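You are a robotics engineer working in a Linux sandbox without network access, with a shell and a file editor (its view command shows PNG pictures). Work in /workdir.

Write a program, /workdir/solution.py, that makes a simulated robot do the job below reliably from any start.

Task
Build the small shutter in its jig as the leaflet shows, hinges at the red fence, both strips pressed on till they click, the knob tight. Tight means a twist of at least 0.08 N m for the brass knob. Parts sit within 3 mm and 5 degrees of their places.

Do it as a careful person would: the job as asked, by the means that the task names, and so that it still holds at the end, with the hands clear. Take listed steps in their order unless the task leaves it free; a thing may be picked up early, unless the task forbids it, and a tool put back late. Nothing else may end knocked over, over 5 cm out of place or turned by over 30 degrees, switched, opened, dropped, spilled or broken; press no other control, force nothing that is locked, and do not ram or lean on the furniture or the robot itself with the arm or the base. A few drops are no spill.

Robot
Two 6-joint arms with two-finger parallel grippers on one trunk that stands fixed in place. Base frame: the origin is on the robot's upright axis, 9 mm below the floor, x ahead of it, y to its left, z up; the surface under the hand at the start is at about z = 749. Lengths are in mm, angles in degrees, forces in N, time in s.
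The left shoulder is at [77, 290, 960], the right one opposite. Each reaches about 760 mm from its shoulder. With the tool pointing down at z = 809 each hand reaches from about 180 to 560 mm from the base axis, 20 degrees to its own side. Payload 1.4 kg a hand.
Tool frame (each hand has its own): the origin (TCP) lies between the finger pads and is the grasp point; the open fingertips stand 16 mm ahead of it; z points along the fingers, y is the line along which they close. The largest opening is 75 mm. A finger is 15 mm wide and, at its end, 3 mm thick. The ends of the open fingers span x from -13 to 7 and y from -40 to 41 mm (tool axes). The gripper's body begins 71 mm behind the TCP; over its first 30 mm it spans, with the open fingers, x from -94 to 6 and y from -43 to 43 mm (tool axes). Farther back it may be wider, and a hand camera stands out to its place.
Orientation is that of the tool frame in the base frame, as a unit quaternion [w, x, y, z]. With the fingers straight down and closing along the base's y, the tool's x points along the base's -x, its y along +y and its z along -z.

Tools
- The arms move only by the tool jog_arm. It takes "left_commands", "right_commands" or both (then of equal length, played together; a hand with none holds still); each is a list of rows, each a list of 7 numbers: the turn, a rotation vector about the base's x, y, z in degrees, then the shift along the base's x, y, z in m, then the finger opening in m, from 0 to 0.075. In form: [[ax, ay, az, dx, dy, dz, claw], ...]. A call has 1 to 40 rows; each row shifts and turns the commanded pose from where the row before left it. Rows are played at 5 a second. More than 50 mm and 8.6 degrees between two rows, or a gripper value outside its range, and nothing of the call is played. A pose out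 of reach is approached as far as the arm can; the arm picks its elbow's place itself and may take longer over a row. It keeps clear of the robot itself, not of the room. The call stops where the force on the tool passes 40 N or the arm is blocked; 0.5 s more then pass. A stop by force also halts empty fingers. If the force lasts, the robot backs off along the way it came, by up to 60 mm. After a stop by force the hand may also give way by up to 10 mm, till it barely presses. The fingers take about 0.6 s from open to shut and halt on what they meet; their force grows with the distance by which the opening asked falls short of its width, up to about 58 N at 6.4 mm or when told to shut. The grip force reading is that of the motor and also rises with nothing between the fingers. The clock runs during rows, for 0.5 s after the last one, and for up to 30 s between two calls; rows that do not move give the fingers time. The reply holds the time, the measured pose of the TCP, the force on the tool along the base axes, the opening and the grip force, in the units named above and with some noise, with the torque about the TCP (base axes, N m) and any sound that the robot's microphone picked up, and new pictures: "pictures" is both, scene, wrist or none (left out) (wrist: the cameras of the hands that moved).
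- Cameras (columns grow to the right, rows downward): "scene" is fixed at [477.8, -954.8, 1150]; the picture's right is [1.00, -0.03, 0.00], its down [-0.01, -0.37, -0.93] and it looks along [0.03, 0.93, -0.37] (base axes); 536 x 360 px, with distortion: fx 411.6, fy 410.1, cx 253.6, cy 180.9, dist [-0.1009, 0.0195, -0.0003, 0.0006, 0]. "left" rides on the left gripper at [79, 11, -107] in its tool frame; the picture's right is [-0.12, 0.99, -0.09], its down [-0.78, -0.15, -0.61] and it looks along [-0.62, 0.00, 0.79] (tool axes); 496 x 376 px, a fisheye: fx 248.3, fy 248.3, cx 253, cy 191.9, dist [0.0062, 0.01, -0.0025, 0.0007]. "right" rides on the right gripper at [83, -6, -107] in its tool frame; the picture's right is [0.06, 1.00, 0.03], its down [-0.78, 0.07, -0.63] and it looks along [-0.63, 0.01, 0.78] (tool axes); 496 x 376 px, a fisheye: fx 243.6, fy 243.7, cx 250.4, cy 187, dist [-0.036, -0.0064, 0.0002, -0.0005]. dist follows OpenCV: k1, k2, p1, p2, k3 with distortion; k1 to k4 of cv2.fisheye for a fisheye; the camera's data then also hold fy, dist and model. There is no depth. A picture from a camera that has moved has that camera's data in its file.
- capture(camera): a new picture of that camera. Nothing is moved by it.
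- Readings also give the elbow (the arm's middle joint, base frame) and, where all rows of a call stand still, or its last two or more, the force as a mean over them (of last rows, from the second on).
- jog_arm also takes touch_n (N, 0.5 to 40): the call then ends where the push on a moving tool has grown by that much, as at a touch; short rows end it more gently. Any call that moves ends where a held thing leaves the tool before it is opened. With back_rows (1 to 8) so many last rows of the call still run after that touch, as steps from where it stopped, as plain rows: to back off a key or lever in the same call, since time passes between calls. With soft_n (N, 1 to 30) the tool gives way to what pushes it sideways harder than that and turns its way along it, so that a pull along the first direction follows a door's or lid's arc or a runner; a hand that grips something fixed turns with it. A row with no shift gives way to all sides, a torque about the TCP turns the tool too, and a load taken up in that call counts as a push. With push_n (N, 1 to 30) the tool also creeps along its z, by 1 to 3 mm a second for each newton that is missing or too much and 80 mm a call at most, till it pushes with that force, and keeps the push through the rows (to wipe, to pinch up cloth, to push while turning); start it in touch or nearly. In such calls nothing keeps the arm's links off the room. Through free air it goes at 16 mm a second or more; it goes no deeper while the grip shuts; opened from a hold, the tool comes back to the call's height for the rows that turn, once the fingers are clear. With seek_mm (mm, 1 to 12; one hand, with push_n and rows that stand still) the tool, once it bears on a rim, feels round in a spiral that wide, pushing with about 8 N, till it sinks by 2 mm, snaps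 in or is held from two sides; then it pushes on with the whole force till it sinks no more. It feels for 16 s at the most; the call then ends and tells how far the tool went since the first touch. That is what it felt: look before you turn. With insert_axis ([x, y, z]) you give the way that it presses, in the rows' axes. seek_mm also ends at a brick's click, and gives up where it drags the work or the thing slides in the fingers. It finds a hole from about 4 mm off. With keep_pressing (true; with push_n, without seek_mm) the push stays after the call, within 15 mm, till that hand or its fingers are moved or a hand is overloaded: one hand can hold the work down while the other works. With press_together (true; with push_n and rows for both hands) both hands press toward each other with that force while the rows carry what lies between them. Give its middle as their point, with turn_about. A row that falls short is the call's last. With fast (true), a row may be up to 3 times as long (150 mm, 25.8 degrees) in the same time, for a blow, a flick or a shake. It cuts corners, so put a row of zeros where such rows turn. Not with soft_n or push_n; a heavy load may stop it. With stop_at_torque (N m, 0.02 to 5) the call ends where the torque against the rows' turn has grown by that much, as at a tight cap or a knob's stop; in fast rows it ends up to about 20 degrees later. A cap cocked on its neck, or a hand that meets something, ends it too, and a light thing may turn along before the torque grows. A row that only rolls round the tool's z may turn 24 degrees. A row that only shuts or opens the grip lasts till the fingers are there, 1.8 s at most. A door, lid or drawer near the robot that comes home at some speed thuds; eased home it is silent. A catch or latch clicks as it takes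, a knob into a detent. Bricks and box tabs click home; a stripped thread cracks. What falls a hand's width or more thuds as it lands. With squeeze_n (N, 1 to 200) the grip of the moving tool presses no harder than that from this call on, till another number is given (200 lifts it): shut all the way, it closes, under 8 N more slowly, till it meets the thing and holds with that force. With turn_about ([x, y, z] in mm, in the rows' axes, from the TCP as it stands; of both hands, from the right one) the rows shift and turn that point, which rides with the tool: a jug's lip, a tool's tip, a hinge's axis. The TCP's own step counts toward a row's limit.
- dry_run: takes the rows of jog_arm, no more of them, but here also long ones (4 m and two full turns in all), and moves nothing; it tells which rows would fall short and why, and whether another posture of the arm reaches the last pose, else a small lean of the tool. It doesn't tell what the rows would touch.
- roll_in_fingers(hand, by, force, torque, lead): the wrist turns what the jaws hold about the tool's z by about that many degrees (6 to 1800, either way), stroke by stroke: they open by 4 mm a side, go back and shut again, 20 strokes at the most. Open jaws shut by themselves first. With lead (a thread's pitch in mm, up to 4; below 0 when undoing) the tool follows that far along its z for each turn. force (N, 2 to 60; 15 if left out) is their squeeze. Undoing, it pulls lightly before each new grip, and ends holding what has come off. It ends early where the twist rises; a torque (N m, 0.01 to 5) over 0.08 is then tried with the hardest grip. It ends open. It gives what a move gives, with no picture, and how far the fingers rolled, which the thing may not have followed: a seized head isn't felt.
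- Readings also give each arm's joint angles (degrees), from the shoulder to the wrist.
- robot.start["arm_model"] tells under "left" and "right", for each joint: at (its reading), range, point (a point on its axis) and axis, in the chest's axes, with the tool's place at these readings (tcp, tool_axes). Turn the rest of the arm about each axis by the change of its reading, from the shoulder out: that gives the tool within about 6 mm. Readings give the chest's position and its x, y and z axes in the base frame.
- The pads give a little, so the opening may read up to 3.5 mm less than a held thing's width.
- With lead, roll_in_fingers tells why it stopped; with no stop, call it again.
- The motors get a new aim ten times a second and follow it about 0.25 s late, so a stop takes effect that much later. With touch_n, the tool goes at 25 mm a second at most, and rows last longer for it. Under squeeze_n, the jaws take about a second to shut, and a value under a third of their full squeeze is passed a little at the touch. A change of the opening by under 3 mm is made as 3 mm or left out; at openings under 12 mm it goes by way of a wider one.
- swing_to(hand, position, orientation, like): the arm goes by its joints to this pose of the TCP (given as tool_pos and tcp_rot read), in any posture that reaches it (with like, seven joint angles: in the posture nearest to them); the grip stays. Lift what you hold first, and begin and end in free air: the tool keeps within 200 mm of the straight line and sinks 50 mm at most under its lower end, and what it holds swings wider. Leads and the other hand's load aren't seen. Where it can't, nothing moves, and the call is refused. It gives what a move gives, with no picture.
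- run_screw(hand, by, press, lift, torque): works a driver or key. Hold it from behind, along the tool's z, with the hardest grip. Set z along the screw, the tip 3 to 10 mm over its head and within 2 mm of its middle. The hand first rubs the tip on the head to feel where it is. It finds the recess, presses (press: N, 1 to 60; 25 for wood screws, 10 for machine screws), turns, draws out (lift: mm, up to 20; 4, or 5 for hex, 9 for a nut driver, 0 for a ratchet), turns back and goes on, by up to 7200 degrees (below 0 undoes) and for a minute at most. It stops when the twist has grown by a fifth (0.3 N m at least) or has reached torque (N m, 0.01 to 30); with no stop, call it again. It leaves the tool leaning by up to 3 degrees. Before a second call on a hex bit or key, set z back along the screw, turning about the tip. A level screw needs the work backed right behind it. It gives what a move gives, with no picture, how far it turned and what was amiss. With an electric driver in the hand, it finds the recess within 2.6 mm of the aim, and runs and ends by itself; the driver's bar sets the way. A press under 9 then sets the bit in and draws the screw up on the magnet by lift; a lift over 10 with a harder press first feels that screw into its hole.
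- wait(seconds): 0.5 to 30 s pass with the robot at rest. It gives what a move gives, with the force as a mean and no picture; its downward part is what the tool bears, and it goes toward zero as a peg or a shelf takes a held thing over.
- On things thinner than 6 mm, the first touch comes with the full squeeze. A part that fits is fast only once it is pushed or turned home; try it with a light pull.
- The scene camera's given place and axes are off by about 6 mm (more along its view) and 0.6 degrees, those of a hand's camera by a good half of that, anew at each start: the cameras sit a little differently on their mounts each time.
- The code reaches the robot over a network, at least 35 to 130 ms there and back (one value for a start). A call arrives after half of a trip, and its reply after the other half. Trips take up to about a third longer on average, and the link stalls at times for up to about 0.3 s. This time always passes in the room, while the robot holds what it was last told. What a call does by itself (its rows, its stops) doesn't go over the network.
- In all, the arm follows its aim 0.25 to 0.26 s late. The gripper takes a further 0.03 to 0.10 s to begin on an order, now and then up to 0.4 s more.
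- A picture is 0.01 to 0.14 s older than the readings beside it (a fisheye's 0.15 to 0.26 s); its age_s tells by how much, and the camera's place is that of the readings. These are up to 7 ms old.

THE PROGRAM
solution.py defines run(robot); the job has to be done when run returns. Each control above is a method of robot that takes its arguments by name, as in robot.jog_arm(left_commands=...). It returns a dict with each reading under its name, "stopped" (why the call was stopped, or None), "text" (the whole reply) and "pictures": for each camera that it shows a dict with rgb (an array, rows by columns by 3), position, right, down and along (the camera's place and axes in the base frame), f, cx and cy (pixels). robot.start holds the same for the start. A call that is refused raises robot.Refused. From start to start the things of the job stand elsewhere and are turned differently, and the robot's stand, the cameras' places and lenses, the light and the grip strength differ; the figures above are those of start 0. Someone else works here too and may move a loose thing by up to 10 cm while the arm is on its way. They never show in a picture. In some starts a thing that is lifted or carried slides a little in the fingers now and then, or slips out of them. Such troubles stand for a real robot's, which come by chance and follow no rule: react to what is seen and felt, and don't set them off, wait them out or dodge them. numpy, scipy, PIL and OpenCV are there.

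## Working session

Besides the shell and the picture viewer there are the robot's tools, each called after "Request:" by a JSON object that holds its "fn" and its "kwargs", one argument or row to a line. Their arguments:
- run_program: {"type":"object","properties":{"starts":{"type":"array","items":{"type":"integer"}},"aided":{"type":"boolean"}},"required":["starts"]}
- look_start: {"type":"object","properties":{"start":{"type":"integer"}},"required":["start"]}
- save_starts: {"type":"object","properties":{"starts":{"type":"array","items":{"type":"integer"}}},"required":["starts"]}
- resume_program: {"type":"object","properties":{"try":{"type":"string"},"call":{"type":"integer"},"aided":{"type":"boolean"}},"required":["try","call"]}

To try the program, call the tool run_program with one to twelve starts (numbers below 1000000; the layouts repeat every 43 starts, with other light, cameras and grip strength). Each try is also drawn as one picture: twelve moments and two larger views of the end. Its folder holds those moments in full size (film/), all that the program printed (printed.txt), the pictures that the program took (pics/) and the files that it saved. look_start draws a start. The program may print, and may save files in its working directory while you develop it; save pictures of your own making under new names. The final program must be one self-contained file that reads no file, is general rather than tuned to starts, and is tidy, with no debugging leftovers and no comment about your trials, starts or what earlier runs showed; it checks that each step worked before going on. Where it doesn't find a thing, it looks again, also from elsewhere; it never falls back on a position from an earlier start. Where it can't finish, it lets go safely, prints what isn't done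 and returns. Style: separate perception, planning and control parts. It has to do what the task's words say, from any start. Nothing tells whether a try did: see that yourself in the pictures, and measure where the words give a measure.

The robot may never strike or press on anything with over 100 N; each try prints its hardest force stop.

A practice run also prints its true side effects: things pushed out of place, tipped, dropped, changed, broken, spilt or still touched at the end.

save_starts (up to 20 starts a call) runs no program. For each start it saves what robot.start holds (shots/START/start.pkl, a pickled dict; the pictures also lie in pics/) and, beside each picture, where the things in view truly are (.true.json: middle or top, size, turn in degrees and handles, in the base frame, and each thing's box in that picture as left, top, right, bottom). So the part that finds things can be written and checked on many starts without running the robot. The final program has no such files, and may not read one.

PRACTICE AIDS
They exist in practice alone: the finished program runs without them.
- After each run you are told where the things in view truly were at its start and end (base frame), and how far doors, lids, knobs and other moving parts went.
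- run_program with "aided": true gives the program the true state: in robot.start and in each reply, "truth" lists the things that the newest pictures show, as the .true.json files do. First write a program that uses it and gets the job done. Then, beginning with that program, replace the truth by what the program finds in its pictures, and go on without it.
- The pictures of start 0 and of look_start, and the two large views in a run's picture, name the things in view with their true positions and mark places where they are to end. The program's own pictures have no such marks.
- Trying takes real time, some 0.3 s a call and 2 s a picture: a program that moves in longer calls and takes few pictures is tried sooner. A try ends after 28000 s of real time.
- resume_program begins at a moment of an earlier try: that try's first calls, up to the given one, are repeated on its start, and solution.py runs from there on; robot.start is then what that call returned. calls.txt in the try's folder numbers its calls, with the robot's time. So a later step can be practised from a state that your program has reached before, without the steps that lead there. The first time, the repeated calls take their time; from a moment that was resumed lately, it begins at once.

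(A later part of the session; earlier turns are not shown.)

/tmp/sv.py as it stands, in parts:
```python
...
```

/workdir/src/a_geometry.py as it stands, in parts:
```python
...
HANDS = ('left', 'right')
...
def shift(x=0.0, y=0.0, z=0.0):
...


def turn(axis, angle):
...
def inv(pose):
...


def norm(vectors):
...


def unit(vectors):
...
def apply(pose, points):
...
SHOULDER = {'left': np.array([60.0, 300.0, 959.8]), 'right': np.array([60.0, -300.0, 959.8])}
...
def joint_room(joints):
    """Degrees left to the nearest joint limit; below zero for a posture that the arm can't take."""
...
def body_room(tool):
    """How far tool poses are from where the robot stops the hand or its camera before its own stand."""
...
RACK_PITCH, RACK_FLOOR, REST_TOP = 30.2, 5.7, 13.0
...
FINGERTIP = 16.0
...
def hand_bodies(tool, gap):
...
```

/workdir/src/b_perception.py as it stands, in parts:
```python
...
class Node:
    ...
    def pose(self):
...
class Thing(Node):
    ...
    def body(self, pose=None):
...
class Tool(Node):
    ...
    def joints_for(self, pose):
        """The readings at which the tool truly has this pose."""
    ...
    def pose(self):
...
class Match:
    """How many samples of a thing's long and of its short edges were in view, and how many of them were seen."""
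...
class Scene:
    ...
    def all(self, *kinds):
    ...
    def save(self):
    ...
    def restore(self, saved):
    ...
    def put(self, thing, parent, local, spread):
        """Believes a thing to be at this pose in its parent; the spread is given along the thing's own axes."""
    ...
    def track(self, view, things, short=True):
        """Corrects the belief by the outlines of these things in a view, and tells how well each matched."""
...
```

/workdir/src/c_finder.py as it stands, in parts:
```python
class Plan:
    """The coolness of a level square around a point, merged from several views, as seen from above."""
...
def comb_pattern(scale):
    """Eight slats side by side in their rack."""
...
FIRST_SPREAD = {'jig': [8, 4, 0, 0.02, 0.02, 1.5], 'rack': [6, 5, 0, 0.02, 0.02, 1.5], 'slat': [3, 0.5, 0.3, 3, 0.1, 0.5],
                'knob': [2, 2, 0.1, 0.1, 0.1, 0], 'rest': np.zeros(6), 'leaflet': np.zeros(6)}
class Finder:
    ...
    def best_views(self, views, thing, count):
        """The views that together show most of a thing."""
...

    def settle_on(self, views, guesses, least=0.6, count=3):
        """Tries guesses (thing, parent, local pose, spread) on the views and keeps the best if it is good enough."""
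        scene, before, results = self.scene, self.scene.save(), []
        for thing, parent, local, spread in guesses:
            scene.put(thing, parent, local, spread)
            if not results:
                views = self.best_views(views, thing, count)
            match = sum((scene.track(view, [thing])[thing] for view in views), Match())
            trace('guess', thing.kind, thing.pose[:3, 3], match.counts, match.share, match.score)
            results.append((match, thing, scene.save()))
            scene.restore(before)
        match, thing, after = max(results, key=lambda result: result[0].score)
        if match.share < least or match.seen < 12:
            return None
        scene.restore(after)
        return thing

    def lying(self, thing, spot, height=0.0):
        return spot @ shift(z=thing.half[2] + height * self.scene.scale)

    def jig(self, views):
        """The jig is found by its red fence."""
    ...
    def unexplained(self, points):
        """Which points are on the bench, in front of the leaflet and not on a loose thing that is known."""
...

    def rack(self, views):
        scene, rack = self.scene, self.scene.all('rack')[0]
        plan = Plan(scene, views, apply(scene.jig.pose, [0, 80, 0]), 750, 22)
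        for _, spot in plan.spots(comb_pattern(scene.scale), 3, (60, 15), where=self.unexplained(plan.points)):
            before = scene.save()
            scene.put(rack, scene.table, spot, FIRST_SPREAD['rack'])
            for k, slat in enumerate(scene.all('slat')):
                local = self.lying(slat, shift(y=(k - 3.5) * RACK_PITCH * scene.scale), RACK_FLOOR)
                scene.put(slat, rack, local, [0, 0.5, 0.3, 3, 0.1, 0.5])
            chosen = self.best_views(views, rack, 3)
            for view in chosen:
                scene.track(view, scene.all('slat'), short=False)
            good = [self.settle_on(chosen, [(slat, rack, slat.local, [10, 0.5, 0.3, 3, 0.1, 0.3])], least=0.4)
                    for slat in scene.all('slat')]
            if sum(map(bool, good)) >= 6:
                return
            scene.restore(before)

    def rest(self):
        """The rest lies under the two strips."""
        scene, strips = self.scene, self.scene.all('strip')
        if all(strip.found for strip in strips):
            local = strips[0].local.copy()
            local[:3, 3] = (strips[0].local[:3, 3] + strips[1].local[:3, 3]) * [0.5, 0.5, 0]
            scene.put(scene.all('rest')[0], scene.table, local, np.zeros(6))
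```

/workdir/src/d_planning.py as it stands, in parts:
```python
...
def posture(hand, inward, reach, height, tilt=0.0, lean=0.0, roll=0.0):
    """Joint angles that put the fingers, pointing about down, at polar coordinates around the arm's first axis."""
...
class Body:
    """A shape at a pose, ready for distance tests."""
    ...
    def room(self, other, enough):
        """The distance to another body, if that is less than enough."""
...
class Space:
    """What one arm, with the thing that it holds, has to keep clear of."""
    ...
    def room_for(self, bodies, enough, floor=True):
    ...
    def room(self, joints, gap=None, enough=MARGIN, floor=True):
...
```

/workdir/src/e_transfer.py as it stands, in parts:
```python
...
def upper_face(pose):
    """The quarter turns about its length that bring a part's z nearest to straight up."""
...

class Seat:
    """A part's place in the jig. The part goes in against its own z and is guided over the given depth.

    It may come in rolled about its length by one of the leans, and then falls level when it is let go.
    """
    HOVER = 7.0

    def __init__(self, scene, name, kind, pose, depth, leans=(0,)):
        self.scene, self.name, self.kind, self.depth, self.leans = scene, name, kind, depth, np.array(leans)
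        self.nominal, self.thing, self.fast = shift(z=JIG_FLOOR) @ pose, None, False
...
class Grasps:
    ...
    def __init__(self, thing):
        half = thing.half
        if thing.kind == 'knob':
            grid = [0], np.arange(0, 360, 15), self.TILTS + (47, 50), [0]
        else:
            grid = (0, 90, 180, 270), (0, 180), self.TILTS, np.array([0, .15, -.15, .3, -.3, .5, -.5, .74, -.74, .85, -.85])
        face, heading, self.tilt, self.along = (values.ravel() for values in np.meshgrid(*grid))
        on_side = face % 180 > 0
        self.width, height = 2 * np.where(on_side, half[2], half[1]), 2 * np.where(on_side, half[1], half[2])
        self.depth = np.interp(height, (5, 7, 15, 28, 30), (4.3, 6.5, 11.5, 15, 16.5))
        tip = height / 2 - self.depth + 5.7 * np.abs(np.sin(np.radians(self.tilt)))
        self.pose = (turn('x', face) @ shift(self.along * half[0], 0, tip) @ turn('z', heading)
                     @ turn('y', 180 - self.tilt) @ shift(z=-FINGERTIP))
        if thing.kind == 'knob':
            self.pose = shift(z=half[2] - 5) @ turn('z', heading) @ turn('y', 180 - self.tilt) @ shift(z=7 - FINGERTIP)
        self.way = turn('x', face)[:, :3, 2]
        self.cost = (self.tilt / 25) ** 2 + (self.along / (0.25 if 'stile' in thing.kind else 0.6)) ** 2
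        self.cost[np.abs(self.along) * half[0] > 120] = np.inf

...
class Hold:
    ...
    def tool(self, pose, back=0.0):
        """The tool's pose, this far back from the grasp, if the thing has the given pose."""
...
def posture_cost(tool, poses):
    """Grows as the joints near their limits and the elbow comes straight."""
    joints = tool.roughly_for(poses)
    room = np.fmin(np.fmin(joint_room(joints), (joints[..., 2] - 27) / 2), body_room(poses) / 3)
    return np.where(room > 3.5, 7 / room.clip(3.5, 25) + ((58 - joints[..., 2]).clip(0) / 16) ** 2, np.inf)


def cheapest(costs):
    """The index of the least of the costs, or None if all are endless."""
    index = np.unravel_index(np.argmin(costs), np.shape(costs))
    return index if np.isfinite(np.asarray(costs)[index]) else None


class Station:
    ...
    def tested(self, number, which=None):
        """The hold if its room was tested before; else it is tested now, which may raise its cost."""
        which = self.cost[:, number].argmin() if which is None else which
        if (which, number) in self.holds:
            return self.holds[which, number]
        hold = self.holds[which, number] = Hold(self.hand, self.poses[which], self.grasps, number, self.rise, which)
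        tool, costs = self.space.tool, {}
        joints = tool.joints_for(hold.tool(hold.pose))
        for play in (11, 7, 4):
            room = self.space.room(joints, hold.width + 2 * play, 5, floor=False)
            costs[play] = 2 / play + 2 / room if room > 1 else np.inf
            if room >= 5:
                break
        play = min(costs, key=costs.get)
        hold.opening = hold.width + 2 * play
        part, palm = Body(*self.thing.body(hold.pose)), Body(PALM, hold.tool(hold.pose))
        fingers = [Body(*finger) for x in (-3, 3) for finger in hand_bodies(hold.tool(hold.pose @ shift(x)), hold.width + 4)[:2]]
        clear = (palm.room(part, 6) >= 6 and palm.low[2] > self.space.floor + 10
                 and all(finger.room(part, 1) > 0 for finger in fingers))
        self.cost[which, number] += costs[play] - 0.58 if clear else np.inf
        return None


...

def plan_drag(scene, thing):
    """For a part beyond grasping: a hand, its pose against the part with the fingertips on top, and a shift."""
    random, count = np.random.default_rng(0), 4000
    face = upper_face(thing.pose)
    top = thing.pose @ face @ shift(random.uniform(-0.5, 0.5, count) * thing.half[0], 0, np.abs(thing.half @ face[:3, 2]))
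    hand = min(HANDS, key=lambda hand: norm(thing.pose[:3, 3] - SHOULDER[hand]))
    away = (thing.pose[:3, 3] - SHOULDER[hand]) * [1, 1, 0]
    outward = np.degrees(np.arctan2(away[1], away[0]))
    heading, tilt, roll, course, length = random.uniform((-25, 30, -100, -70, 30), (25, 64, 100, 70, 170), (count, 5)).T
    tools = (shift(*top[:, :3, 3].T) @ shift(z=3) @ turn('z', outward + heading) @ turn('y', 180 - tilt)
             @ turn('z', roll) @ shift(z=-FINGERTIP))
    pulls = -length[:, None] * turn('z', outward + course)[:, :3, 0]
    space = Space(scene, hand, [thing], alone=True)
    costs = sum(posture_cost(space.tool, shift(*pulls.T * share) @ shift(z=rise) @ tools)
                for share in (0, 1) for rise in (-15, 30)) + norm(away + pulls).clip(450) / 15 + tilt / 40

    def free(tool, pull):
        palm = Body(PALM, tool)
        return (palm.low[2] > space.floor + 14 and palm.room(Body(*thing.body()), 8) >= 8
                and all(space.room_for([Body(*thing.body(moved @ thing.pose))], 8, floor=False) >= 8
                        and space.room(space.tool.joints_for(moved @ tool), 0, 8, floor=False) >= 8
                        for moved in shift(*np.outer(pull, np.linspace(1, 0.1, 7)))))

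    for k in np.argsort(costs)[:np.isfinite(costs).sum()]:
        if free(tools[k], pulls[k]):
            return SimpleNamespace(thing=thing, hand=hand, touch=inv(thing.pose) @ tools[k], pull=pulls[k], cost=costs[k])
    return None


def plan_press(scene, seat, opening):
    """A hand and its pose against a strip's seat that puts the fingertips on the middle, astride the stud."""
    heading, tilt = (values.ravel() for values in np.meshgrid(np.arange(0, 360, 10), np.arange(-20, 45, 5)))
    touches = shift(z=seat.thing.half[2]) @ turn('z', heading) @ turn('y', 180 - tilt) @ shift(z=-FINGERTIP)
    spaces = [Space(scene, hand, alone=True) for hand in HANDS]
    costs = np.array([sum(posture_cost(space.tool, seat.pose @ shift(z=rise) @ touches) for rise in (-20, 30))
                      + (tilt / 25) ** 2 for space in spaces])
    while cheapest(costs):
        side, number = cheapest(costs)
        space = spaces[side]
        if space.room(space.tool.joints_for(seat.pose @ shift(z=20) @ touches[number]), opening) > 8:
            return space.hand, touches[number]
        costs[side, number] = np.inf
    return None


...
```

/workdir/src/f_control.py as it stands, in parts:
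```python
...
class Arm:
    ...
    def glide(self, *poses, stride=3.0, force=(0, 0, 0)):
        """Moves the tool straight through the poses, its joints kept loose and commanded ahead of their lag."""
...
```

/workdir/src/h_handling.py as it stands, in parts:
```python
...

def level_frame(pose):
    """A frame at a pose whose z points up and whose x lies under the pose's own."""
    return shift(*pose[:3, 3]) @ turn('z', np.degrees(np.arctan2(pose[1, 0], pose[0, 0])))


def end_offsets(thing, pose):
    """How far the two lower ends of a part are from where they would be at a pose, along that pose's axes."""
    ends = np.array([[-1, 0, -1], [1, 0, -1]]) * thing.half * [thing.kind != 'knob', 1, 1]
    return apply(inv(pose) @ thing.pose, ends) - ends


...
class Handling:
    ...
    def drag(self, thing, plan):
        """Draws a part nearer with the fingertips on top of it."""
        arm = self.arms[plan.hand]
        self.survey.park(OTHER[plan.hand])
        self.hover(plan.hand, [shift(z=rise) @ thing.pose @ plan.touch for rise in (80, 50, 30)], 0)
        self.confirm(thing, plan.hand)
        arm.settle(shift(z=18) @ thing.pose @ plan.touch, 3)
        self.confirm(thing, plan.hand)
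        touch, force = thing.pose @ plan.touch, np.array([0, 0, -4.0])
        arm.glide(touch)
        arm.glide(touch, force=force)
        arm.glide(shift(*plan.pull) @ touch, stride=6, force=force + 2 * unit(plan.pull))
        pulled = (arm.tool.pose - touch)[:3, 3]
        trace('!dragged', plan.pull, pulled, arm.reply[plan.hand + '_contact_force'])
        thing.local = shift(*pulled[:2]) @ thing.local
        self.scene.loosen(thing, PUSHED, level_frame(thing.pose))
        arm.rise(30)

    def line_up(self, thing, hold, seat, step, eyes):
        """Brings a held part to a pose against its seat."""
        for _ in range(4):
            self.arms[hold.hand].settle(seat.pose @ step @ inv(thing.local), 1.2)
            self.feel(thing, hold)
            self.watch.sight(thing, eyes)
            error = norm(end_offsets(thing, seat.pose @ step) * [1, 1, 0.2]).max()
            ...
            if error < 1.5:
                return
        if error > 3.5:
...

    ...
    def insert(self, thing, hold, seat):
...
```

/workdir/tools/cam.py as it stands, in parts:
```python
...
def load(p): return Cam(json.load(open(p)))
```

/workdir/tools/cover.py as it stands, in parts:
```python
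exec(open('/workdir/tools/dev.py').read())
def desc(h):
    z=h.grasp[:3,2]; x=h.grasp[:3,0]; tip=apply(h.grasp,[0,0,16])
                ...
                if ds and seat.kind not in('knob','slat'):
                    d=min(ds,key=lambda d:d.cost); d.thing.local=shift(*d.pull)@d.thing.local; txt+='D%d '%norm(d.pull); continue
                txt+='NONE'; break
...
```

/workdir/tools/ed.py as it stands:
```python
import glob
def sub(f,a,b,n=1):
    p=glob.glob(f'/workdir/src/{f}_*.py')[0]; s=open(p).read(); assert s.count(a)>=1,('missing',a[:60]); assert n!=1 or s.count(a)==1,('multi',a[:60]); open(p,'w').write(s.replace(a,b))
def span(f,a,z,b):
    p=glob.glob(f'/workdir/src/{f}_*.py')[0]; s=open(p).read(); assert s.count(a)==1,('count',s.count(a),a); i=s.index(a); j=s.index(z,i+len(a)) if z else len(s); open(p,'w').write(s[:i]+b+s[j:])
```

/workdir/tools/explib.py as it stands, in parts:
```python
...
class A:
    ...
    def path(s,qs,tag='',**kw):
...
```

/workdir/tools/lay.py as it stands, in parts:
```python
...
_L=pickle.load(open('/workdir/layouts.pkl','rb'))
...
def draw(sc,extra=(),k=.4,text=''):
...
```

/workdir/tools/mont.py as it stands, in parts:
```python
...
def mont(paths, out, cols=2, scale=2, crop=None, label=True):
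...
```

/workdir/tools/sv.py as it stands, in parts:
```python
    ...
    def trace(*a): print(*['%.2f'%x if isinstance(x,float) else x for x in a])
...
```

View /workdir/view/o.png

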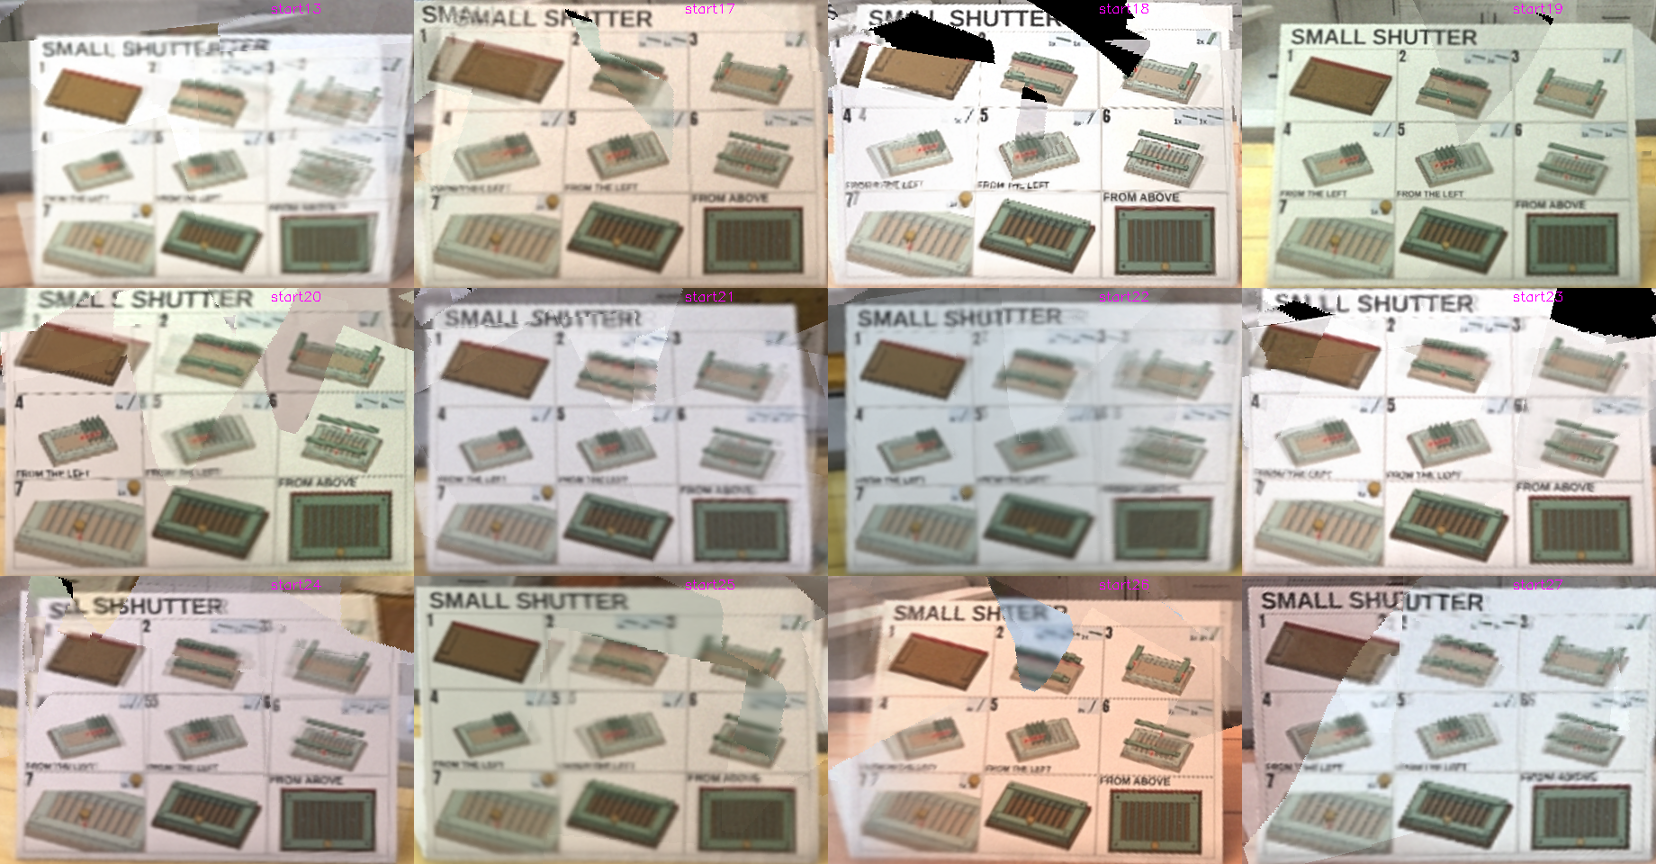

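```bash
cd /workdir; python3 tools/sv.py $(for s in 0 1 2 3 4 5 6 7; do echo 026_start$s; done) $(for s in 8 9 10 11 12 14 15; do echo 028_start$s; done) 2>&1 | cut -c1-200 > data/sv_b.txt; cut -c1-190 data/sv_a.txt; cat tools/truth.py tools/lay.py | head -40
```

```text
start13 16 16s err 1.4/4.6 dz 1.5 scale -0.003+-0.002 hin 82 stu 74 cro 90 two 87 thr 89 sla 60 kno 79 jig 81 [] []
start17 16 15s err 1.2/2.2 dz 0.3 scale -0.000+-0.001 hin 86 stu 84 cro 89 two 99 thr 99 sla 71 kno 80 jig 82 [] []
start18 16 16s err 0.6/1.8 dz 2.9 scale -0.003+-0.001 hin 87 stu 82 cro 79 two 90 thr 88 sla 72 kno 82 jig 80 [] []
start19 16 16s err 1.3/2.3 dz 1.1 scale +0.001+-0.001 hin 90 stu 78 cro 88 two 89 thr 89 sla 63 kno 81 jig 79 [] []
start20 16 16s err 2.7/5.9 dz -1.0 scale +0.006+-0.002 hin 86 stu 83 cro 86 two 98 thr 97 sla 70 kno 80 jig 79 [] []
start21 16 17s err 0.7/1.5 dz 1.3 scale -0.002+-0.001 hin 84 stu 83 cro 89 two 88 thr 92 sla 72 kno 83 jig 85 [] []
start22 16 15s err 1.0/3.5 dz 5.5 scale -0.004+-0.002 hin 87 stu 83 cro 89 two 96 thr 95 sla 61 kno 81 jig 83 [] []
start23 16 15s err 11.5/21.8 dz -0.2 scale +0.000+-0.002 hin 90 stu 83 cro 87 two 94 thr 96 sla 73 kno 83 jig 83 [('slat', array([459.,  65., 760.])), ('slat', array([452.,  94., 760.])), ('
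start24 16 16s err 0.8/1.2 dz 1.8 scale -0.001+-0.001 hin 86 stu 87 cro 90 two 97 thr 95 sla 74 kno 83 jig 78 [] []
start25 16 15s err 1.3/4.9 dz 4.1 scale -0.001+-0.002 hin 87 stu 81 cro 91 two 88 thr 88 sla 68 kno 73 jig 83 [] []
start26 16 16s err 1.1/2.8 dz 1.7 scale +0.002+-0.002 hin 86 stu 82 cro 91 two 98 thr 98 sla 73 kno 82 jig 76 [] []
start27 16 16s err 2.6/8.9 dz -2.1 scale +0.002+-0.002 hin 80 stu 85 cro 89 two 94 thr 94 sla 64 kno 85 jig 84 [('slat', array([473., 166., 756.])), ('slat', array([475., 197., 756.]))] []
import json,pickle
def truth(s):
    T={}
    for c in ['scene','left','right']:
        for t in json.load(open(f'/workdir/shots/{s}/pics/000_{c}.true.json'))['things']:
            T[(t['name'],tuple(t['centre']))]=t
    return list(T.values())
def start(s): return pickle.load(open(f'/workdir/shots/{s}/start.pkl','rb'))
from truth import start as _start
_L=pickle.load(open('/workdir/layouts.pkl','rb'))
_FIX={0:(437,10,-83),2:(494,187,-58),22:(467,49,-88),13:(489,170,-76),36:(502,-40,-93),40:(505,-50,-89),14:(440,120,-75),15:(486,-126,-98),29:(481,-52,-103)}
def layout(s):
    d=_L[s]; sc=Scene(_start(s)); sc.scale=d['scale']; sc.table.local=shift(z=d['z'])
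    J=shift(*_FIX[s][:2])@turn('z',_FIX[s][2]) if s in _FIX else d['jig']; J=shift(*J[:2,3])@turn('z',yaw(J)); sc.put(sc.jig,sc.table,J,np.zeros(6))
    for t in d['truth']:
        k={'louver slat':'slat','brass knob':'knob','slat rack':'rack'}.get(t['name'],t['name']); P=shift(*t['centre'][:2])@turn('z',t['yaw'])
        if 'leaflet' in k:
            L=sc.all('leaflet')[0]; w=t['size'][0]/2; L.shape=leaflet_shape(w/sc.scale); sc.put(L,sc.table,P@shift(y=-.458*w),np.zeros(6)); continue
        c=[x for x in sc.things if x.kind==k and not x.found]
        if not c: continue
        if k in('slat','cross rail','rack'): P=P@turn('z',90)
        sc.put(c[0],sc.table,P@shift(z=c[0].half[2]+{'slat':5.7}.get(k,13*('strip' in k))),np.zeros(6))
    Finder(sc).rest(); sc.mark_bench(); return sc
def draw(sc,extra=(),k=.4,text=''):
    im=np.full((int(750*k),int(1500*k),3),255,np.uint8); f=lambda P:np.int32(np.c_[750-P[:,1],900-P[:,0]]*k)
    for b,c in [(t.body(),(0,120,0) if t.kind not in FITTINGS else (0,90,160)) for t in sc.known()]+[(b,(255,0,0)) for b in extra]:
        cv2.polylines(im,[cv2.convexHull(f(apply(b[1],b[0].points)))],True,c,1,cv2.LINE_AA)
    for h in HANDS:
        for r in (485,635): cv2.circle(im,f(SHOULDER[h][None])[0],int(r*k),(200,200,200),1,cv2.LINE_AA)
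    cv2.putText(im,text,(4,16),0,.55,(0,0,255),2); return im
```

```bash
cd /workdir && cut -c1-60,110-190 data/sv_b.txt; cat > /tmp/k.py <<'E'
exec(open('/workdir/tools/dev.py').read())
L=pickle.load(open('/workdir/layouts.pkl','rb'))
o=[]
for s in range(43):
    for t in L[s]['truth']:
        if 'knob' in t['name']: o.append((round(min(norm((t['centre']-SHOULDER[h])[:2]) for h in HANDS)),s))
print(sorted(o)[::-1], set(range(43))-{s for _,s in o})
E
python3 /tmp/k.py; rm -f view/o.png; python3 tools/pl.py 034_start23 034_start27
```

```text
start0 16 16s err 1.5/2.9 dz 1.7 scale +0.003+-0.002 hin 89 [] []
start1 16 16s err 1.1/5.3 dz 0.9 scale -0.001+-0.002 hin 84 [] []
start2 16 16s err 1.0/4.7 dz 2.1 scale -0.003+-0.001 hin 85 [] []
start3 15 16s err 1.5/3.5 dz 2.5 scale +0.003+-0.001 hin 83 [] []
start4 16 16s err 0.7/2.0 dz -0.2 scale -0.001+-0.001 hin 87 [] []
start5 16 15s err 1.4/3.6 dz 1.5 scale +0.000+-0.001 hin 87 [] []
start6 16 15s err 1.1/4.3 dz 1.2 scale -0.001+-0.002 hin 83 [] []
start7 16 16s err 1.2/4.7 dz 2.7 scale -0.004+-0.001 hin 76 [] []
start8 28 26s err 0.8/1.7 dz 1.5 scale -0.001+-0.001 hin 84 ob']
start9 15 17s err 0.8/3.6 dz 0.7 scale -0.003+-0.002 hin 75 [] []
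start10 16 17s err 2.8/13.5 dz 0.4 scale -0.002+-0.001 hin 88 [('slat', array([473., 183., 769.]))] []
start11 16 17s err 1.4/2.5 dz 4.4 scale +0.002+-0.002 hin 82 [] []
start12 16 16s err 1.4/5.6 dz 1.5 scale +0.001+-0.001 hin 90 [] []
start14 28 45s err 4.5/25.9 dz 3.4 scale -0.000+-0.001 hin 75 [('slat', array([283., 417., 766.]))] ['cross rail']
start15 16 17s err 13.5/20.3 dz 2.9 scale -0.001+-0.001 hin 84 [('knob', array([ 603., -282.,  753.])), ('slat', array([517., 123., 760.])), 
[(697, 11), (672, 40), (670, 14), (664, 2), (656, 13), (655, 12), (651, 32), (651, 28), (646, 21), (643, 35), (635, 22), (625, 1), (618, 27), (617, 29), (608, 39), (592, 36), (589, 0), (587, 42), (579, 41), (570, 8), (567, 3), (562, 25), (555, 10), (549, 37), (549, 15), (547, 38), (546, 6), (540, 31), (538, 26), (536, 23), (526, 20), (523, 9), (522, 33), (520, 30), (511, 19), (501, 24), (494, 17), (492, 5), (465, 4), (433, 7), (431, 16), (413, 18), (366, 34)] set()
```

View /workdir/view/o.png

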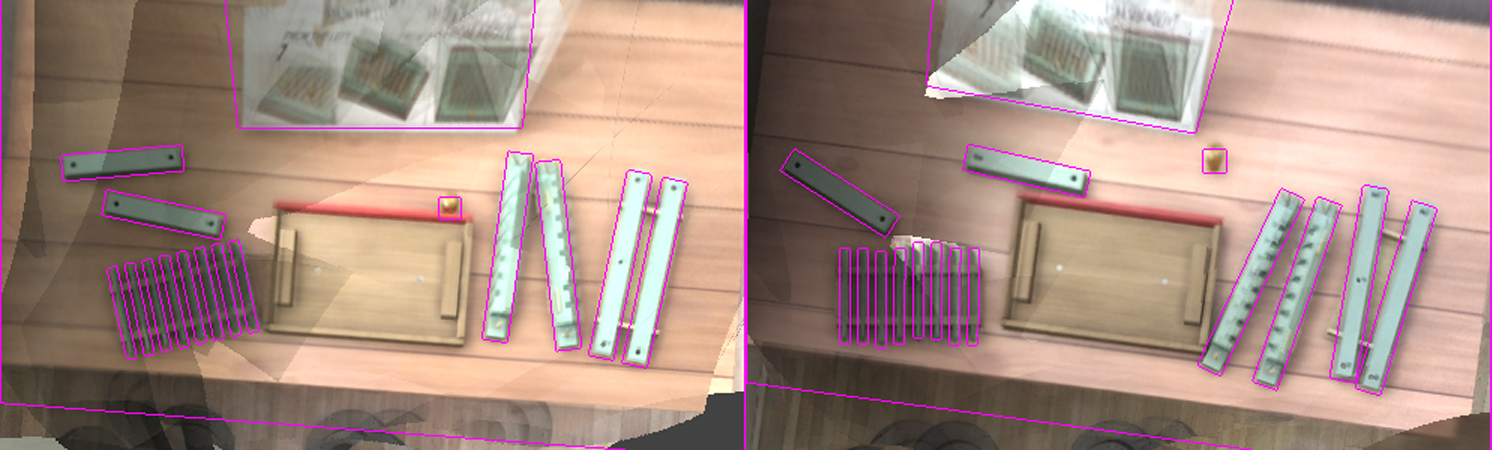

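```bash
cd /workdir && rm -f view/o.png; python3 tools/crop.py 034_start23:435:190:760:170 028_start15:480:240:760:170 028_start14:300:330:760:170
```

```text
(no output)
```

View /workdir/view/o.png

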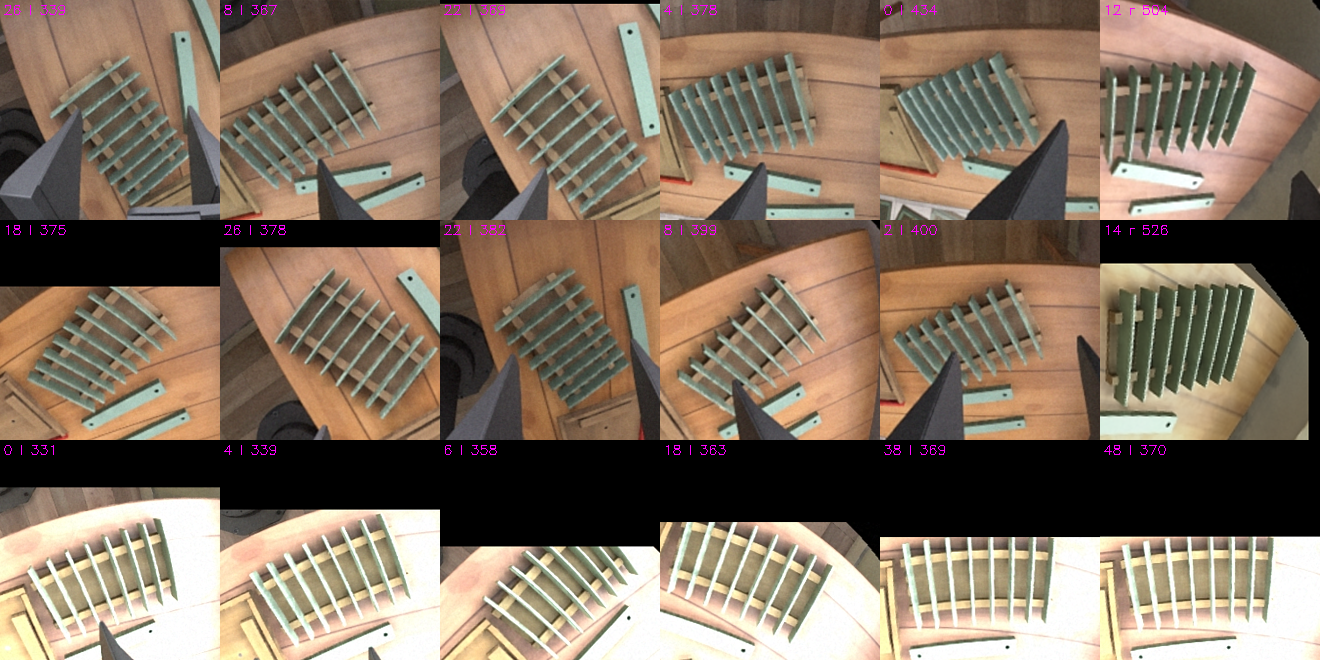

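```bash
cd /workdir && cat > /tmp/e.py <<'E'
import sys; sys.path.insert(0,'tools')
from ed import *
span('c','    def settle_on(','    def lying(','''    def fit(self, views, thing, parent, local, spread):
        """Believes a guess, corrects it by the views, and tells how well it matches them."""
        self.scene.put(thing, parent, local, spread)
        return sum((self.scene.track(view, [thing])[thing] for view in views), Match())

    def settle_on(self, views, guesses, least=0.6, count=3):
        """Tries guesses (thing, parent, local pose, spread) on the views and keeps the best if it is good enough."""
        scene, before, results = self.scene, self.scene.save(), []
        scene.put(*guesses[0])
        views = self.best_views(views, guesses[0][0], count)
        for guess in guesses:
            scene.restore(before)
            results.append((self.fit(views, *guess), guess[0], scene.save()))
            trace('guess', guess[0].kind, guess[0].pose[:3, 3], results[-1][0].counts, results[-1][0].share)
        match, thing, after = max(results, key=lambda result: result[0].score)
        good = match.share >= least and match.seen >= 12
        scene.restore(after if good else before)
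        return thing if good else None

''')
span('c','    def rack(','    def rest(','''    def rack(self, views):
        """The slats look alike, so each likely place of their row is also tried one slat to either side."""
        scene, rack, slats = self.scene, self.scene.all('rack')[0], self.scene.all('slat')
        plan = Plan(scene, views, apply(scene.jig.pose, [0, 80, 0]), 750, 22)
        spots = plan.spots(comb_pattern(scene.scale), 2, (60, 45), where=self.unexplained(plan.points))
        before, pitch = scene.save(), RACK_PITCH * scene.scale
        results = [(0, before)]
        for (_, spot), aside in itertools.product(spots, (0, -pitch, pitch)):
            scene.restore(before)
            scene.put(rack, scene.table, spot @ shift(y=aside), FIRST_SPREAD['rack'])
            for k, slat in enumerate(slats):
                scene.put(slat, rack, self.lying(slat, shift(y=(k - 3.5) * pitch), RACK_FLOOR), [0, 0.5, 0.3, 3, 0.1, 0.5])
            chosen = self.best_views(views, rack, 4)
            for view in chosen:
                scene.track(view, slats, short=False)
            matches = [self.fit(chosen, slat, rack, slat.local, [7, 0.5, 0.3, 3, 0.1, 0.3]) for slat in slats]
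            trace('rack', rack.pose[:2, 3], aside, np.array([match.share for match in matches]))
            results.append((sum(match.share - 0.45 for match in matches), scene.save()))
        scene.restore(max(results, key=lambda result: result[0])[1])

''')
sub('e',"self.TILTS + (47, 50), [0]","self.TILTS + (47, 50, 52, 54), [0]")
sub('e',"self.space.floor + 10\n","self.space.floor + 6\n")
span('e','def plan_drag(','def plan_press(','''def plan_drag(scene, thing, count=8000):
    """For a part beyond grasping: a hand, its pose against the part with the fingertips hooked behind it, and a pull."""
    hand = min(HANDS, key=lambda hand: norm(thing.pose[:3, 3] - SHOULDER[hand]))
    away, half = (thing.pose[:3, 3] - SHOULDER[hand]) * [1, 1, 0], np.abs(thing.half @ upper_face(thing.pose)[:3, :3])
    side, along, heading, tilt, roll, course, length = scene.random.uniform(
        (-1, -0.3, -30, 30, -100, -40, 30), (1, 0.3, 30, 64, 100, 40, 140), (count, 7)).T
    sides = level_frame(thing.pose) @ turn('z', 180 * (side > 0))
    tips = (sides @ shift(along * half[0], half[1] + 13, max(half[2] - 7, -half[2])))[:, :3, 3]
    tips[:, 2] = tips[:, 2].clip(scene.table.pose[2, 3] + 2)
    tools = (shift(*tips.T) @ turn('z', np.degrees(np.arctan2(away[1], away[0])) + heading) @ turn('y', 180 - tilt)
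             @ turn('z', roll) @ shift(-5 * np.cos(np.radians(roll)), 0, -FINGERTIP))
    pulls = -length[:, None] * (sides @ turn('z', course))[:, :3, 1]
    space, part = Space(scene, hand, [thing], alone=True), Body(*thing.body())
    costs = sum(posture_cost(space.tool, shift(*pulls.T * share) @ shift(z=rise) @ tools)
                for share in (0, 1) for rise in (-8, 30))
    costs += norm(away + pulls).clip(450) / 15 + tilt / 40 + (course / 30) ** 2 + (along / 0.25) ** 2
    costs[((tools[:, :3, 2] * sides[:, :3, 1]).sum(1) < -0.15) | (norm(away + pulls) > norm(away) - 10)] = np.inf

    def free(tool, pull):
        *fingers, palm = [Body(*body) for body in hand_bodies(tool, 0)]
        return (palm.low[2] > space.floor + 14 and palm.room(part, 8) >= 8
                and all(finger.low[2] > space.floor and finger.room(part, 0) > -6 for finger in fingers)
                and all(space.room_for([Body(*thing.body(moved @ thing.pose))], 8, floor=False) >= 8
                        and space.room(space.tool.joints_for(moved @ tool), 0, 8, floor=False) >= 8
                        for moved in shift(*np.outer(pull, np.linspace(1, 0.1, 7)))))

    for k in np.argsort(costs)[:np.isfinite(costs).sum()]:
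        if free(tools[k], pulls[k]):
            trace('drag', hand, along[k], heading[k], tilt[k], roll[k], course[k], length[k])
            return SimpleNamespace(thing=thing, hand=hand, touch=inv(thing.pose) @ tools[k], pull=pulls[k], cost=costs[k])
    return None


''')
span('h','def level_frame','def end_offsets','')
sub('e','''class Seat:
''','''def level_frame(pose):
    """A frame at a pose whose z points up and whose x lies under the pose's own."""
    return shift(*pose[:3, 3]) @ turn('z', np.degrees(np.arctan2(pose[1, 0], pose[0, 0])))


class Seat:
''')
sub('h','with the fingertips on top of it','with the fingertips hooked over its far edge')
sub('h',"np.array([0, 0, -4.0])\n        arm.glide(touch)\n","np.array([0, 0, -2.5])\n        arm.glide(touch)\n")
sub('h',"force=force + 2 * unit(plan.pull)","force=force + 1.5 * unit(plan.pull)")
E
python3 /tmp/e.py; (python3 tools/sv.py 028_start15 028_start10 028_start14 | cut -c1-60,110-190 &  python3 tools/sv.py 034_start23 034_start27 | cut -c1-60,110-190; wait);  sed -i 's/^def desc/def trace(*a):\n    if a[0]=="drag": print(a[:2],np.round(a[2:],1))\ndef desc/' tools/cover.py; (python3 tools/cover.py 11 4 10 15 17 & python3 tools/cover.py 22 23 25 27; wait)
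```

```text
start23 16 19s err 14.3/15.9 dz -0.2 scale -0.001+-0.001 hin 83 [('hinged stile', array([ 515., -486.,  757.])), ('studded stile', array([ 53
start27 16 19s err 3.5/6.3 dz -1.7 scale +0.002+-0.002 hin 84 [('slat', array([474., 198., 756.]))] []
start15 16 20s err 1.1/6.0 dz 3.5 scale -0.002+-0.001 hin 90 [] []
start10 16 20s err 0.8/1.9 dz -0.4 scale -0.001+-0.001 hin 88 [] []
start14 28 48s err 4.6/25.9 dz 3.2 scale +0.000+-0.001 hin 75 [('slat', array([282., 419., 766.]))] ['cross rail']
('drag', 'left') [ -0.2  -5.4  57.3  56.5   8.4 125.4]
11 r+20/+0:7>l, r+10/+0:15>l+44/+23:9 | l, l+38/+14:8 | l+20/+11:5lllllll | r+44/+23:10, r | NONE 5s
22 r+10/+0:7>l, l-20/-45:12 | l, l+44/+69:10>l | llllllll | r+38/+22:7, r | r+38/-4:9>r 5s
('drag', 'left') [ -0.1  -9.5  48.   96.4 -39.5 124.6]
4 r, r | l+0/+0:5>r, D124 l | rr+20/-11:6l~l~l~l~l+10/+0:6l+0/+21:6 | r, r | r 6s
('drag', 'left') [  0.1  -0.2  38.3 -60.3 -10.  132.2]
23 r, r | l~, D132 l | rrrrr+30/+11:5l~l~l~ | r, r | r+20/-2:6>r 10s
('drag', 'left') [  0.   21.4  37.4 -71.    5.4  77. ]
10 r+0/+0:6>r, r+0/+0:5>r | l+44/-15:13, D76 l | l~l+30/+11:6l+30/+0:5lllll | r, r | r+30/-4:6>r 8s
('drag', 'left') [  0.  -29.8  44.5  65.7  30.1 135.4]
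25 r-10/-23:5, l+44/+47:17 | l+44/+49:9>r, D135 l | l~l~l+20/+11:5lllll | r, r | r+30/-3:6>r 9s
('drag', 'left') [  0.    8.7  52.9 -90.  -12.9  53.8]
('drag', 'left') [ -0.1  16.1  44.6 -77.8 -16.8  39.3]
('drag', 'left') [ -0.1  13.3  37.5 -50.4  -6.4  31. ]
15 r, r+0/+0:10>r | l~, D53 D39 D30 l+20/+14:6 | r+30/+11:7l~l~l~l~l~l+30/+11:6l+30/+11:5 | r, r | r+20/-2:6>r 17s
27 r, r | l~, NONE | r+30/+11:5l~l~l~l~l+30/+11:7l+30/+11:6l+30/+11:5 | r, r | r+44/-5:8>r 12s
17 l+30/+23:5, r-10/+0:6>r | l, NONE | llllllll | r, r | r 3s
```

```bash
cd /workdir && T=1 python3 tools/sv.py 034_start23 | grep -E '^rack' ; cat > /tmp/k.py <<'E'
exec(open('/workdir/tools/dev.py').read())
exec(open('/workdir/tools/lay.py').read())
def layout(s):
    sc=pickle.load(open(f'/workdir/data/scene_{s}.pkl','rb'))['scene']
    for h in HANDS: sc.tools[h].joints=posture(h,-40,270,970)
    return sc
print(sorted([(t['centre'][1],t['centre'][0]) for t in _L[23]['truth'] if 'slat' in t['name']]))
ims=[]
for s in (11,17,27,15):
    sc=layout(s); ims.append(draw(sc,text=str(s))); print(s,[(t.kind,t.pose[:2,3].round(),[round(norm((t.pose[:3,3]-SHOULDER[h])[:2])) for h in HANDS]) for t in sc.all('rail','knob')])
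mont(ims,'/workdir/view/o.png',2,1)
E
rm -f view/o.png; python3 /tmp/k.py
```

```text
rack [442.95 136.09] 0 [0.93 0.99 0.97 0.96 0.95 0.9  0.92 0.88]
rack [449.4  107.14] -29.60 [0.08 0.92 0.99 0.97 0.97 0.96 0.91 0.93]
rack [436.64 164.97] 29.60 [0.99 0.98 0.98 0.95 0.92 0.92 0.88 0.  ]
rack [454.15  77.82] 0 [0.12 0.06 0.93 0.98 0.97 0.97 0.95 0.92]
rack [460.04  49.67] -29.60 [0.06 0.1  0.06 0.84 0.93 0.89 0.89 0.91]
rack [447.9  106.68] 29.60 [0.07 0.93 0.99 0.97 0.97 0.94 0.92 0.93]
[(49.0, 454.0), (77.0, 446.0), (106.0, 439.0), (134.0, 432.0), (149.0, 428.0), (163.0, 425.0), (192.0, 418.0), (220.0, 410.0), (249.0, 403.0)]
11 [('cross rail', array([532., 380.]), [478, 828]), ('knob', array([697.,  26.]), [694, 715]), ('cross rail', array([688., 463.]), [649, 988])]
17 [('cross rail', array([517., 303.]), [457, 757]), ('knob', array([504., -96.]), [595, 489]), ('cross rail', array([782., 172.]), [733, 862])]
27 [('cross rail', array([674.,  16.]), [677, 690]), ('knob', array([ 689., -298.]), [867, 629]), ('cross rail', array([637., 327.]), [577, 852])]
15 [('cross rail', array([747., 161.]), [701, 828]), ('knob', array([ 589., -280.]), [785, 530]), ('cross rail', array([636., 151.]), [595, 731])]
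```

View /workdir/view/o.png

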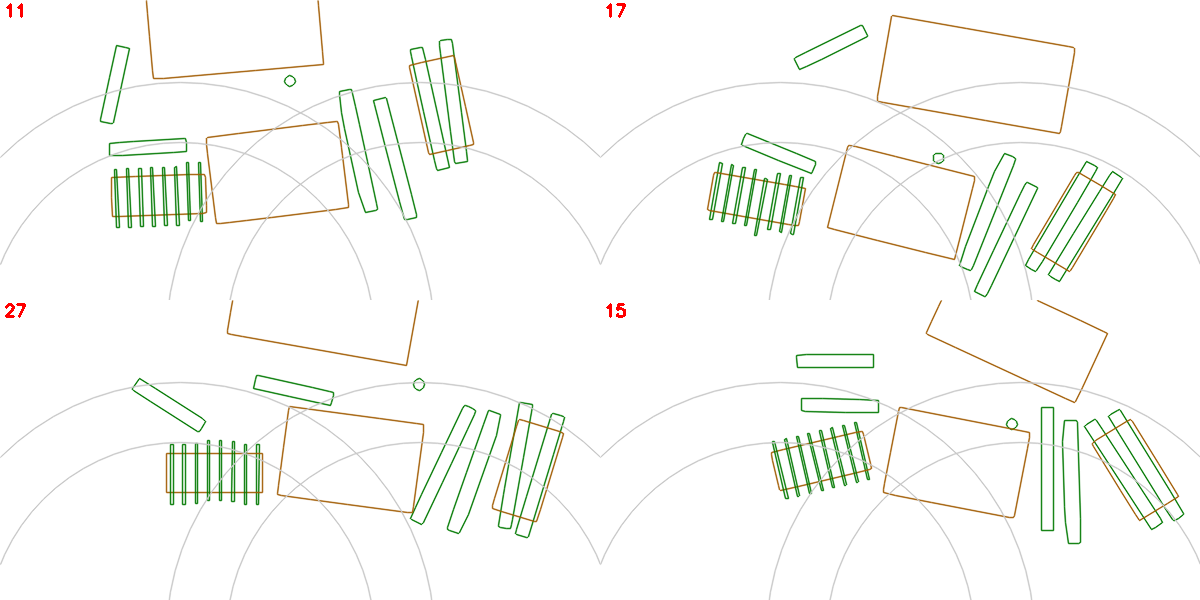

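```bash
cd /workdir && cat > /tmp/e.py <<'E'
import sys; sys.path.insert(0,'tools')
from ed import *
sub('e',"self.TILTS + (47, 50, 52, 54), [0]","self.TILTS + (47, 50, 51, 52), [0]")
sub('e',"""            self.pose = shift(z=half[2] - 5) @ turn('z', heading) @ turn('y', 180 - self.tilt) @ shift(z=7 - FINGERTIP)
""","""            past = np.interp(self.tilt, (50, 52), (7, 2))
            self.pose = shift(z=half[2] - 5) @ turn('z', heading) @ turn('y', 180 - self.tilt) @ shift(z=past - FINGERTIP)
""")
sub('e',"grid = [0], np.arange(0, 360, 15), self","grid = [0], np.arange(0, 360, 7.5), self")
span('e',"    room = np.fmin(np.fmin(joint_room","def cheapest",'''    room, straight = np.fmin(joint_room(joints), body_room(poses) / 3), (58 - joints[..., 2]).clip(0)
    cost = 7 / room.clip(3.5, 25) + (straight / 13) ** 2 + 3 * (straight - 24).clip(0)
    return np.where((room > 3.5) & (straight < 30), cost, np.inf)


''')
span('e','def plan_drag(','def plan_press(','''def plan_drag(scene, thing, count=20000):
    """For a part beyond grasping: a hand, its pose against the part with the fingertips hooked behind it, and a pull."""
    hand, level = min(HANDS, key=lambda hand: norm(thing.pose[:3, 3] - SHOULDER[hand])), level_frame(thing.pose)
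    space, part, away = Space(scene, hand, [thing], alone=True), Body(*thing.body()), level[:3, 3] - SHOULDER[hand]
    side, along, heading, tilt, roll, course, length = scene.random.uniform(
        (0, -0.7, -30, 30, -100, -35, 30), (4, 0.7, 30, 72, 100, 35, 140), (count, 7)).T
    sides = level @ turn('z', 90 * np.floor(side))
    halves = thing.half @ np.abs(inv(thing.pose) @ sides)[:, :3, :3]
    along *= halves[:, 0] > 30
    tips = (sides @ shift(*(halves * np.c_[along, np.ones((count, 2))] + [0, 13, -8]).T))[:, :3, 3]
    tips[:, 2] = tips[:, 2].clip(space.floor + 3)
    tools = (shift(*tips.T) @ turn('z', np.degrees(np.arctan2(away[1], away[0])) + heading) @ turn('y', 180 - tilt)
             @ turn('z', roll) @ shift(-5 * np.cos(np.radians(roll)), 0, -FINGERTIP))
    pulls, levers = -length[:, None] * (sides @ turn('z', course))[:, :3, 1], tips - level[:3, 3]
    swerve = np.degrees(np.cross(levers, pulls)[:, 2] / (thing.half[0] ** 2 / 2 + norm(levers) ** 2))

    def dragged(k, share=1.0):
        return shift(*(tips[k] + share * pulls[k]).T) @ turn('z', share * swerve[k]) @ shift(*-tips[k].T) @ thing.pose

    def remoteness(poses):
        """A part that points at the shoulder can be grasped farther out."""
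        out = (poses[..., :3, 3] - SHOULDER[hand]) * [1, 1, 0]
        return norm(out) - 80 * (unit(out) * poses[..., :3, 0]).sum(-1) ** 2

    def free(k):
        *fingers, palm = [Body(*body) for body in hand_bodies(tools[k], 0)]
        return (palm.low[2] > space.floor + 14 and palm.room(part, 8) >= 8
                and all(finger.low[2] > space.floor and finger.room(part, 0) > -5 for finger in fingers)
                and all(space.room_for([Body(*thing.body(shift(z=1) @ dragged(k, share)))], 8, floor=False) >= 8 * share
                        and space.room(space.tool.joints_for(shift(*share * pulls[k]) @ tools[k]), 0, 6, floor=False) >= 6
                        for share in np.linspace(1, 0, 7)))

    left = remoteness(dragged(slice(None)))
    costs = sum(posture_cost(space.tool, shift(*pulls.T * share) @ shift(z=rise) @ tools)
                for share in (0, 1) for rise in (-8, 30))
    costs += left.clip(430) / 12 + tilt / 40 + (course / 30) ** 2 + (swerve / 25) ** 2
    costs[((tools[:, :3, 2] * sides[:, :3, 1]).sum(1) < -0.15) | (np.abs(course - swerve) > 40)
          | (left > remoteness(thing.pose) - 10)] = np.inf
    for k in filter(free, np.argsort(costs)[:np.isfinite(costs).sum()]):
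        trace('drag', hand, side[k], along[k], heading[k], tilt[k], roll[k], course[k], length[k], swerve[k])
        return SimpleNamespace(thing=thing, hand=hand, touch=inv(thing.pose) @ tools[k], pull=pulls[k], cost=costs[k],
                               outcome=inv(thing.pose) @ dragged(k))
    return None


''')
span('h',"        pulled = (arm.tool.pose - touch)","    def line_up",'''        trace('!dragged', plan.pull, (arm.tool.pose - touch)[:3, 3], arm.reply[plan.hand + '_contact_force'])
        thing.local = thing.local @ plan.outcome
        arm.rise(45)
        thing.found = False

''')
E
python3 /tmp/e.py; sed -i 's/d.thing.local=shift(\*d.pull)@d.thing.local/d.thing.local=d.thing.local@d.outcome/' tools/cover.py; (python3 tools/cover.py 11 4 10 15 17 & python3 tools/cover.py 22 23 25 27; wait)
```

```text
('drag', 'left') [  2.2  -0.  -20.6  52.8  65.7   6.   59.9 -11.7]
11 r+10/+23:7>l, r+10/+0:14>l+44/+23:9 | l, l+38/+14:7 | l+20/+11:5lllllll | r+44/+23:10, r | NONE 5s
22 r+10/+0:7>l, l+38/+22:12 | l, l+44/+69:10>l | llllllll | r+38/+22:7, r | r+38/-4:8>r 6s
('drag', 'left') [  2.1  -0.2  -8.   49.6  71.3 -22.   54.9  17.2]
4 r, r | l+0/+0:5>r, D54 l+38/+14:8 | rr+20/-11:6l~l~l~l~l+10/+0:6l+0/+21:6 | r, r | r 8s
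('drag', 'left') [  2.2  -0.  -17.2  45.2   6.9  -4.9 135.8   9.9]
23 r, r | l~, D135 l | rrrrr+30/+22:5l~l~l~ | r, r | r+20/-2:6>r 17s
('drag', 'left') [  2.7   0.1  21.4  39.1 -71.    4.7  77.   -7.8]
10 r+0/+0:6>r, r+0/+0:5>r | l+44/-15:13, D76 l | l~l+30/+11:6l+30/+0:5lllll | r, r | r+30/-3:6>r 13s
('drag', 'left') [  2.5   0.3  -3.6  44.  -72.6  -4.3 123.7 -27.8]
25 r-10/-23:6, l+44/+47:16 | l+44/+49:9>r, D123 l | l~l~l+20/+11:5lllll | r, r | r+30/-4:6>r 20s
('drag', 'left') [  2.9  -0.6 -11.3  52.6  86.5  18.5  32.9  10. ]
('drag', 'left') [  3.   -0.3 -16.7  53.2  65.9   3.3  45.4  11.5]
15 r, r+0/+0:10>r-20/-23:5 | l~, D32 D45 l+44/+29:11 | r+30/+22:6l~l~l~l~l~l+30/+11:5l+30/+11:5 | r, r | r+20/-2:6>r 28s
27 r, r | l~, NONE | rl~l~l~l~l+30/+11:6l+30/+11:5l+30/+11:5 | r, r | r+44/-5:8>r 12s
('drag', 'left') [  2.9  -0.7   0.6  50.6  88.4  12.1 122.2  42.5]
17 l+30/+0:5, r-10/+0:6>r | l, D122 l+44/+47:9>l | llllllll | r, r | r 5s
```

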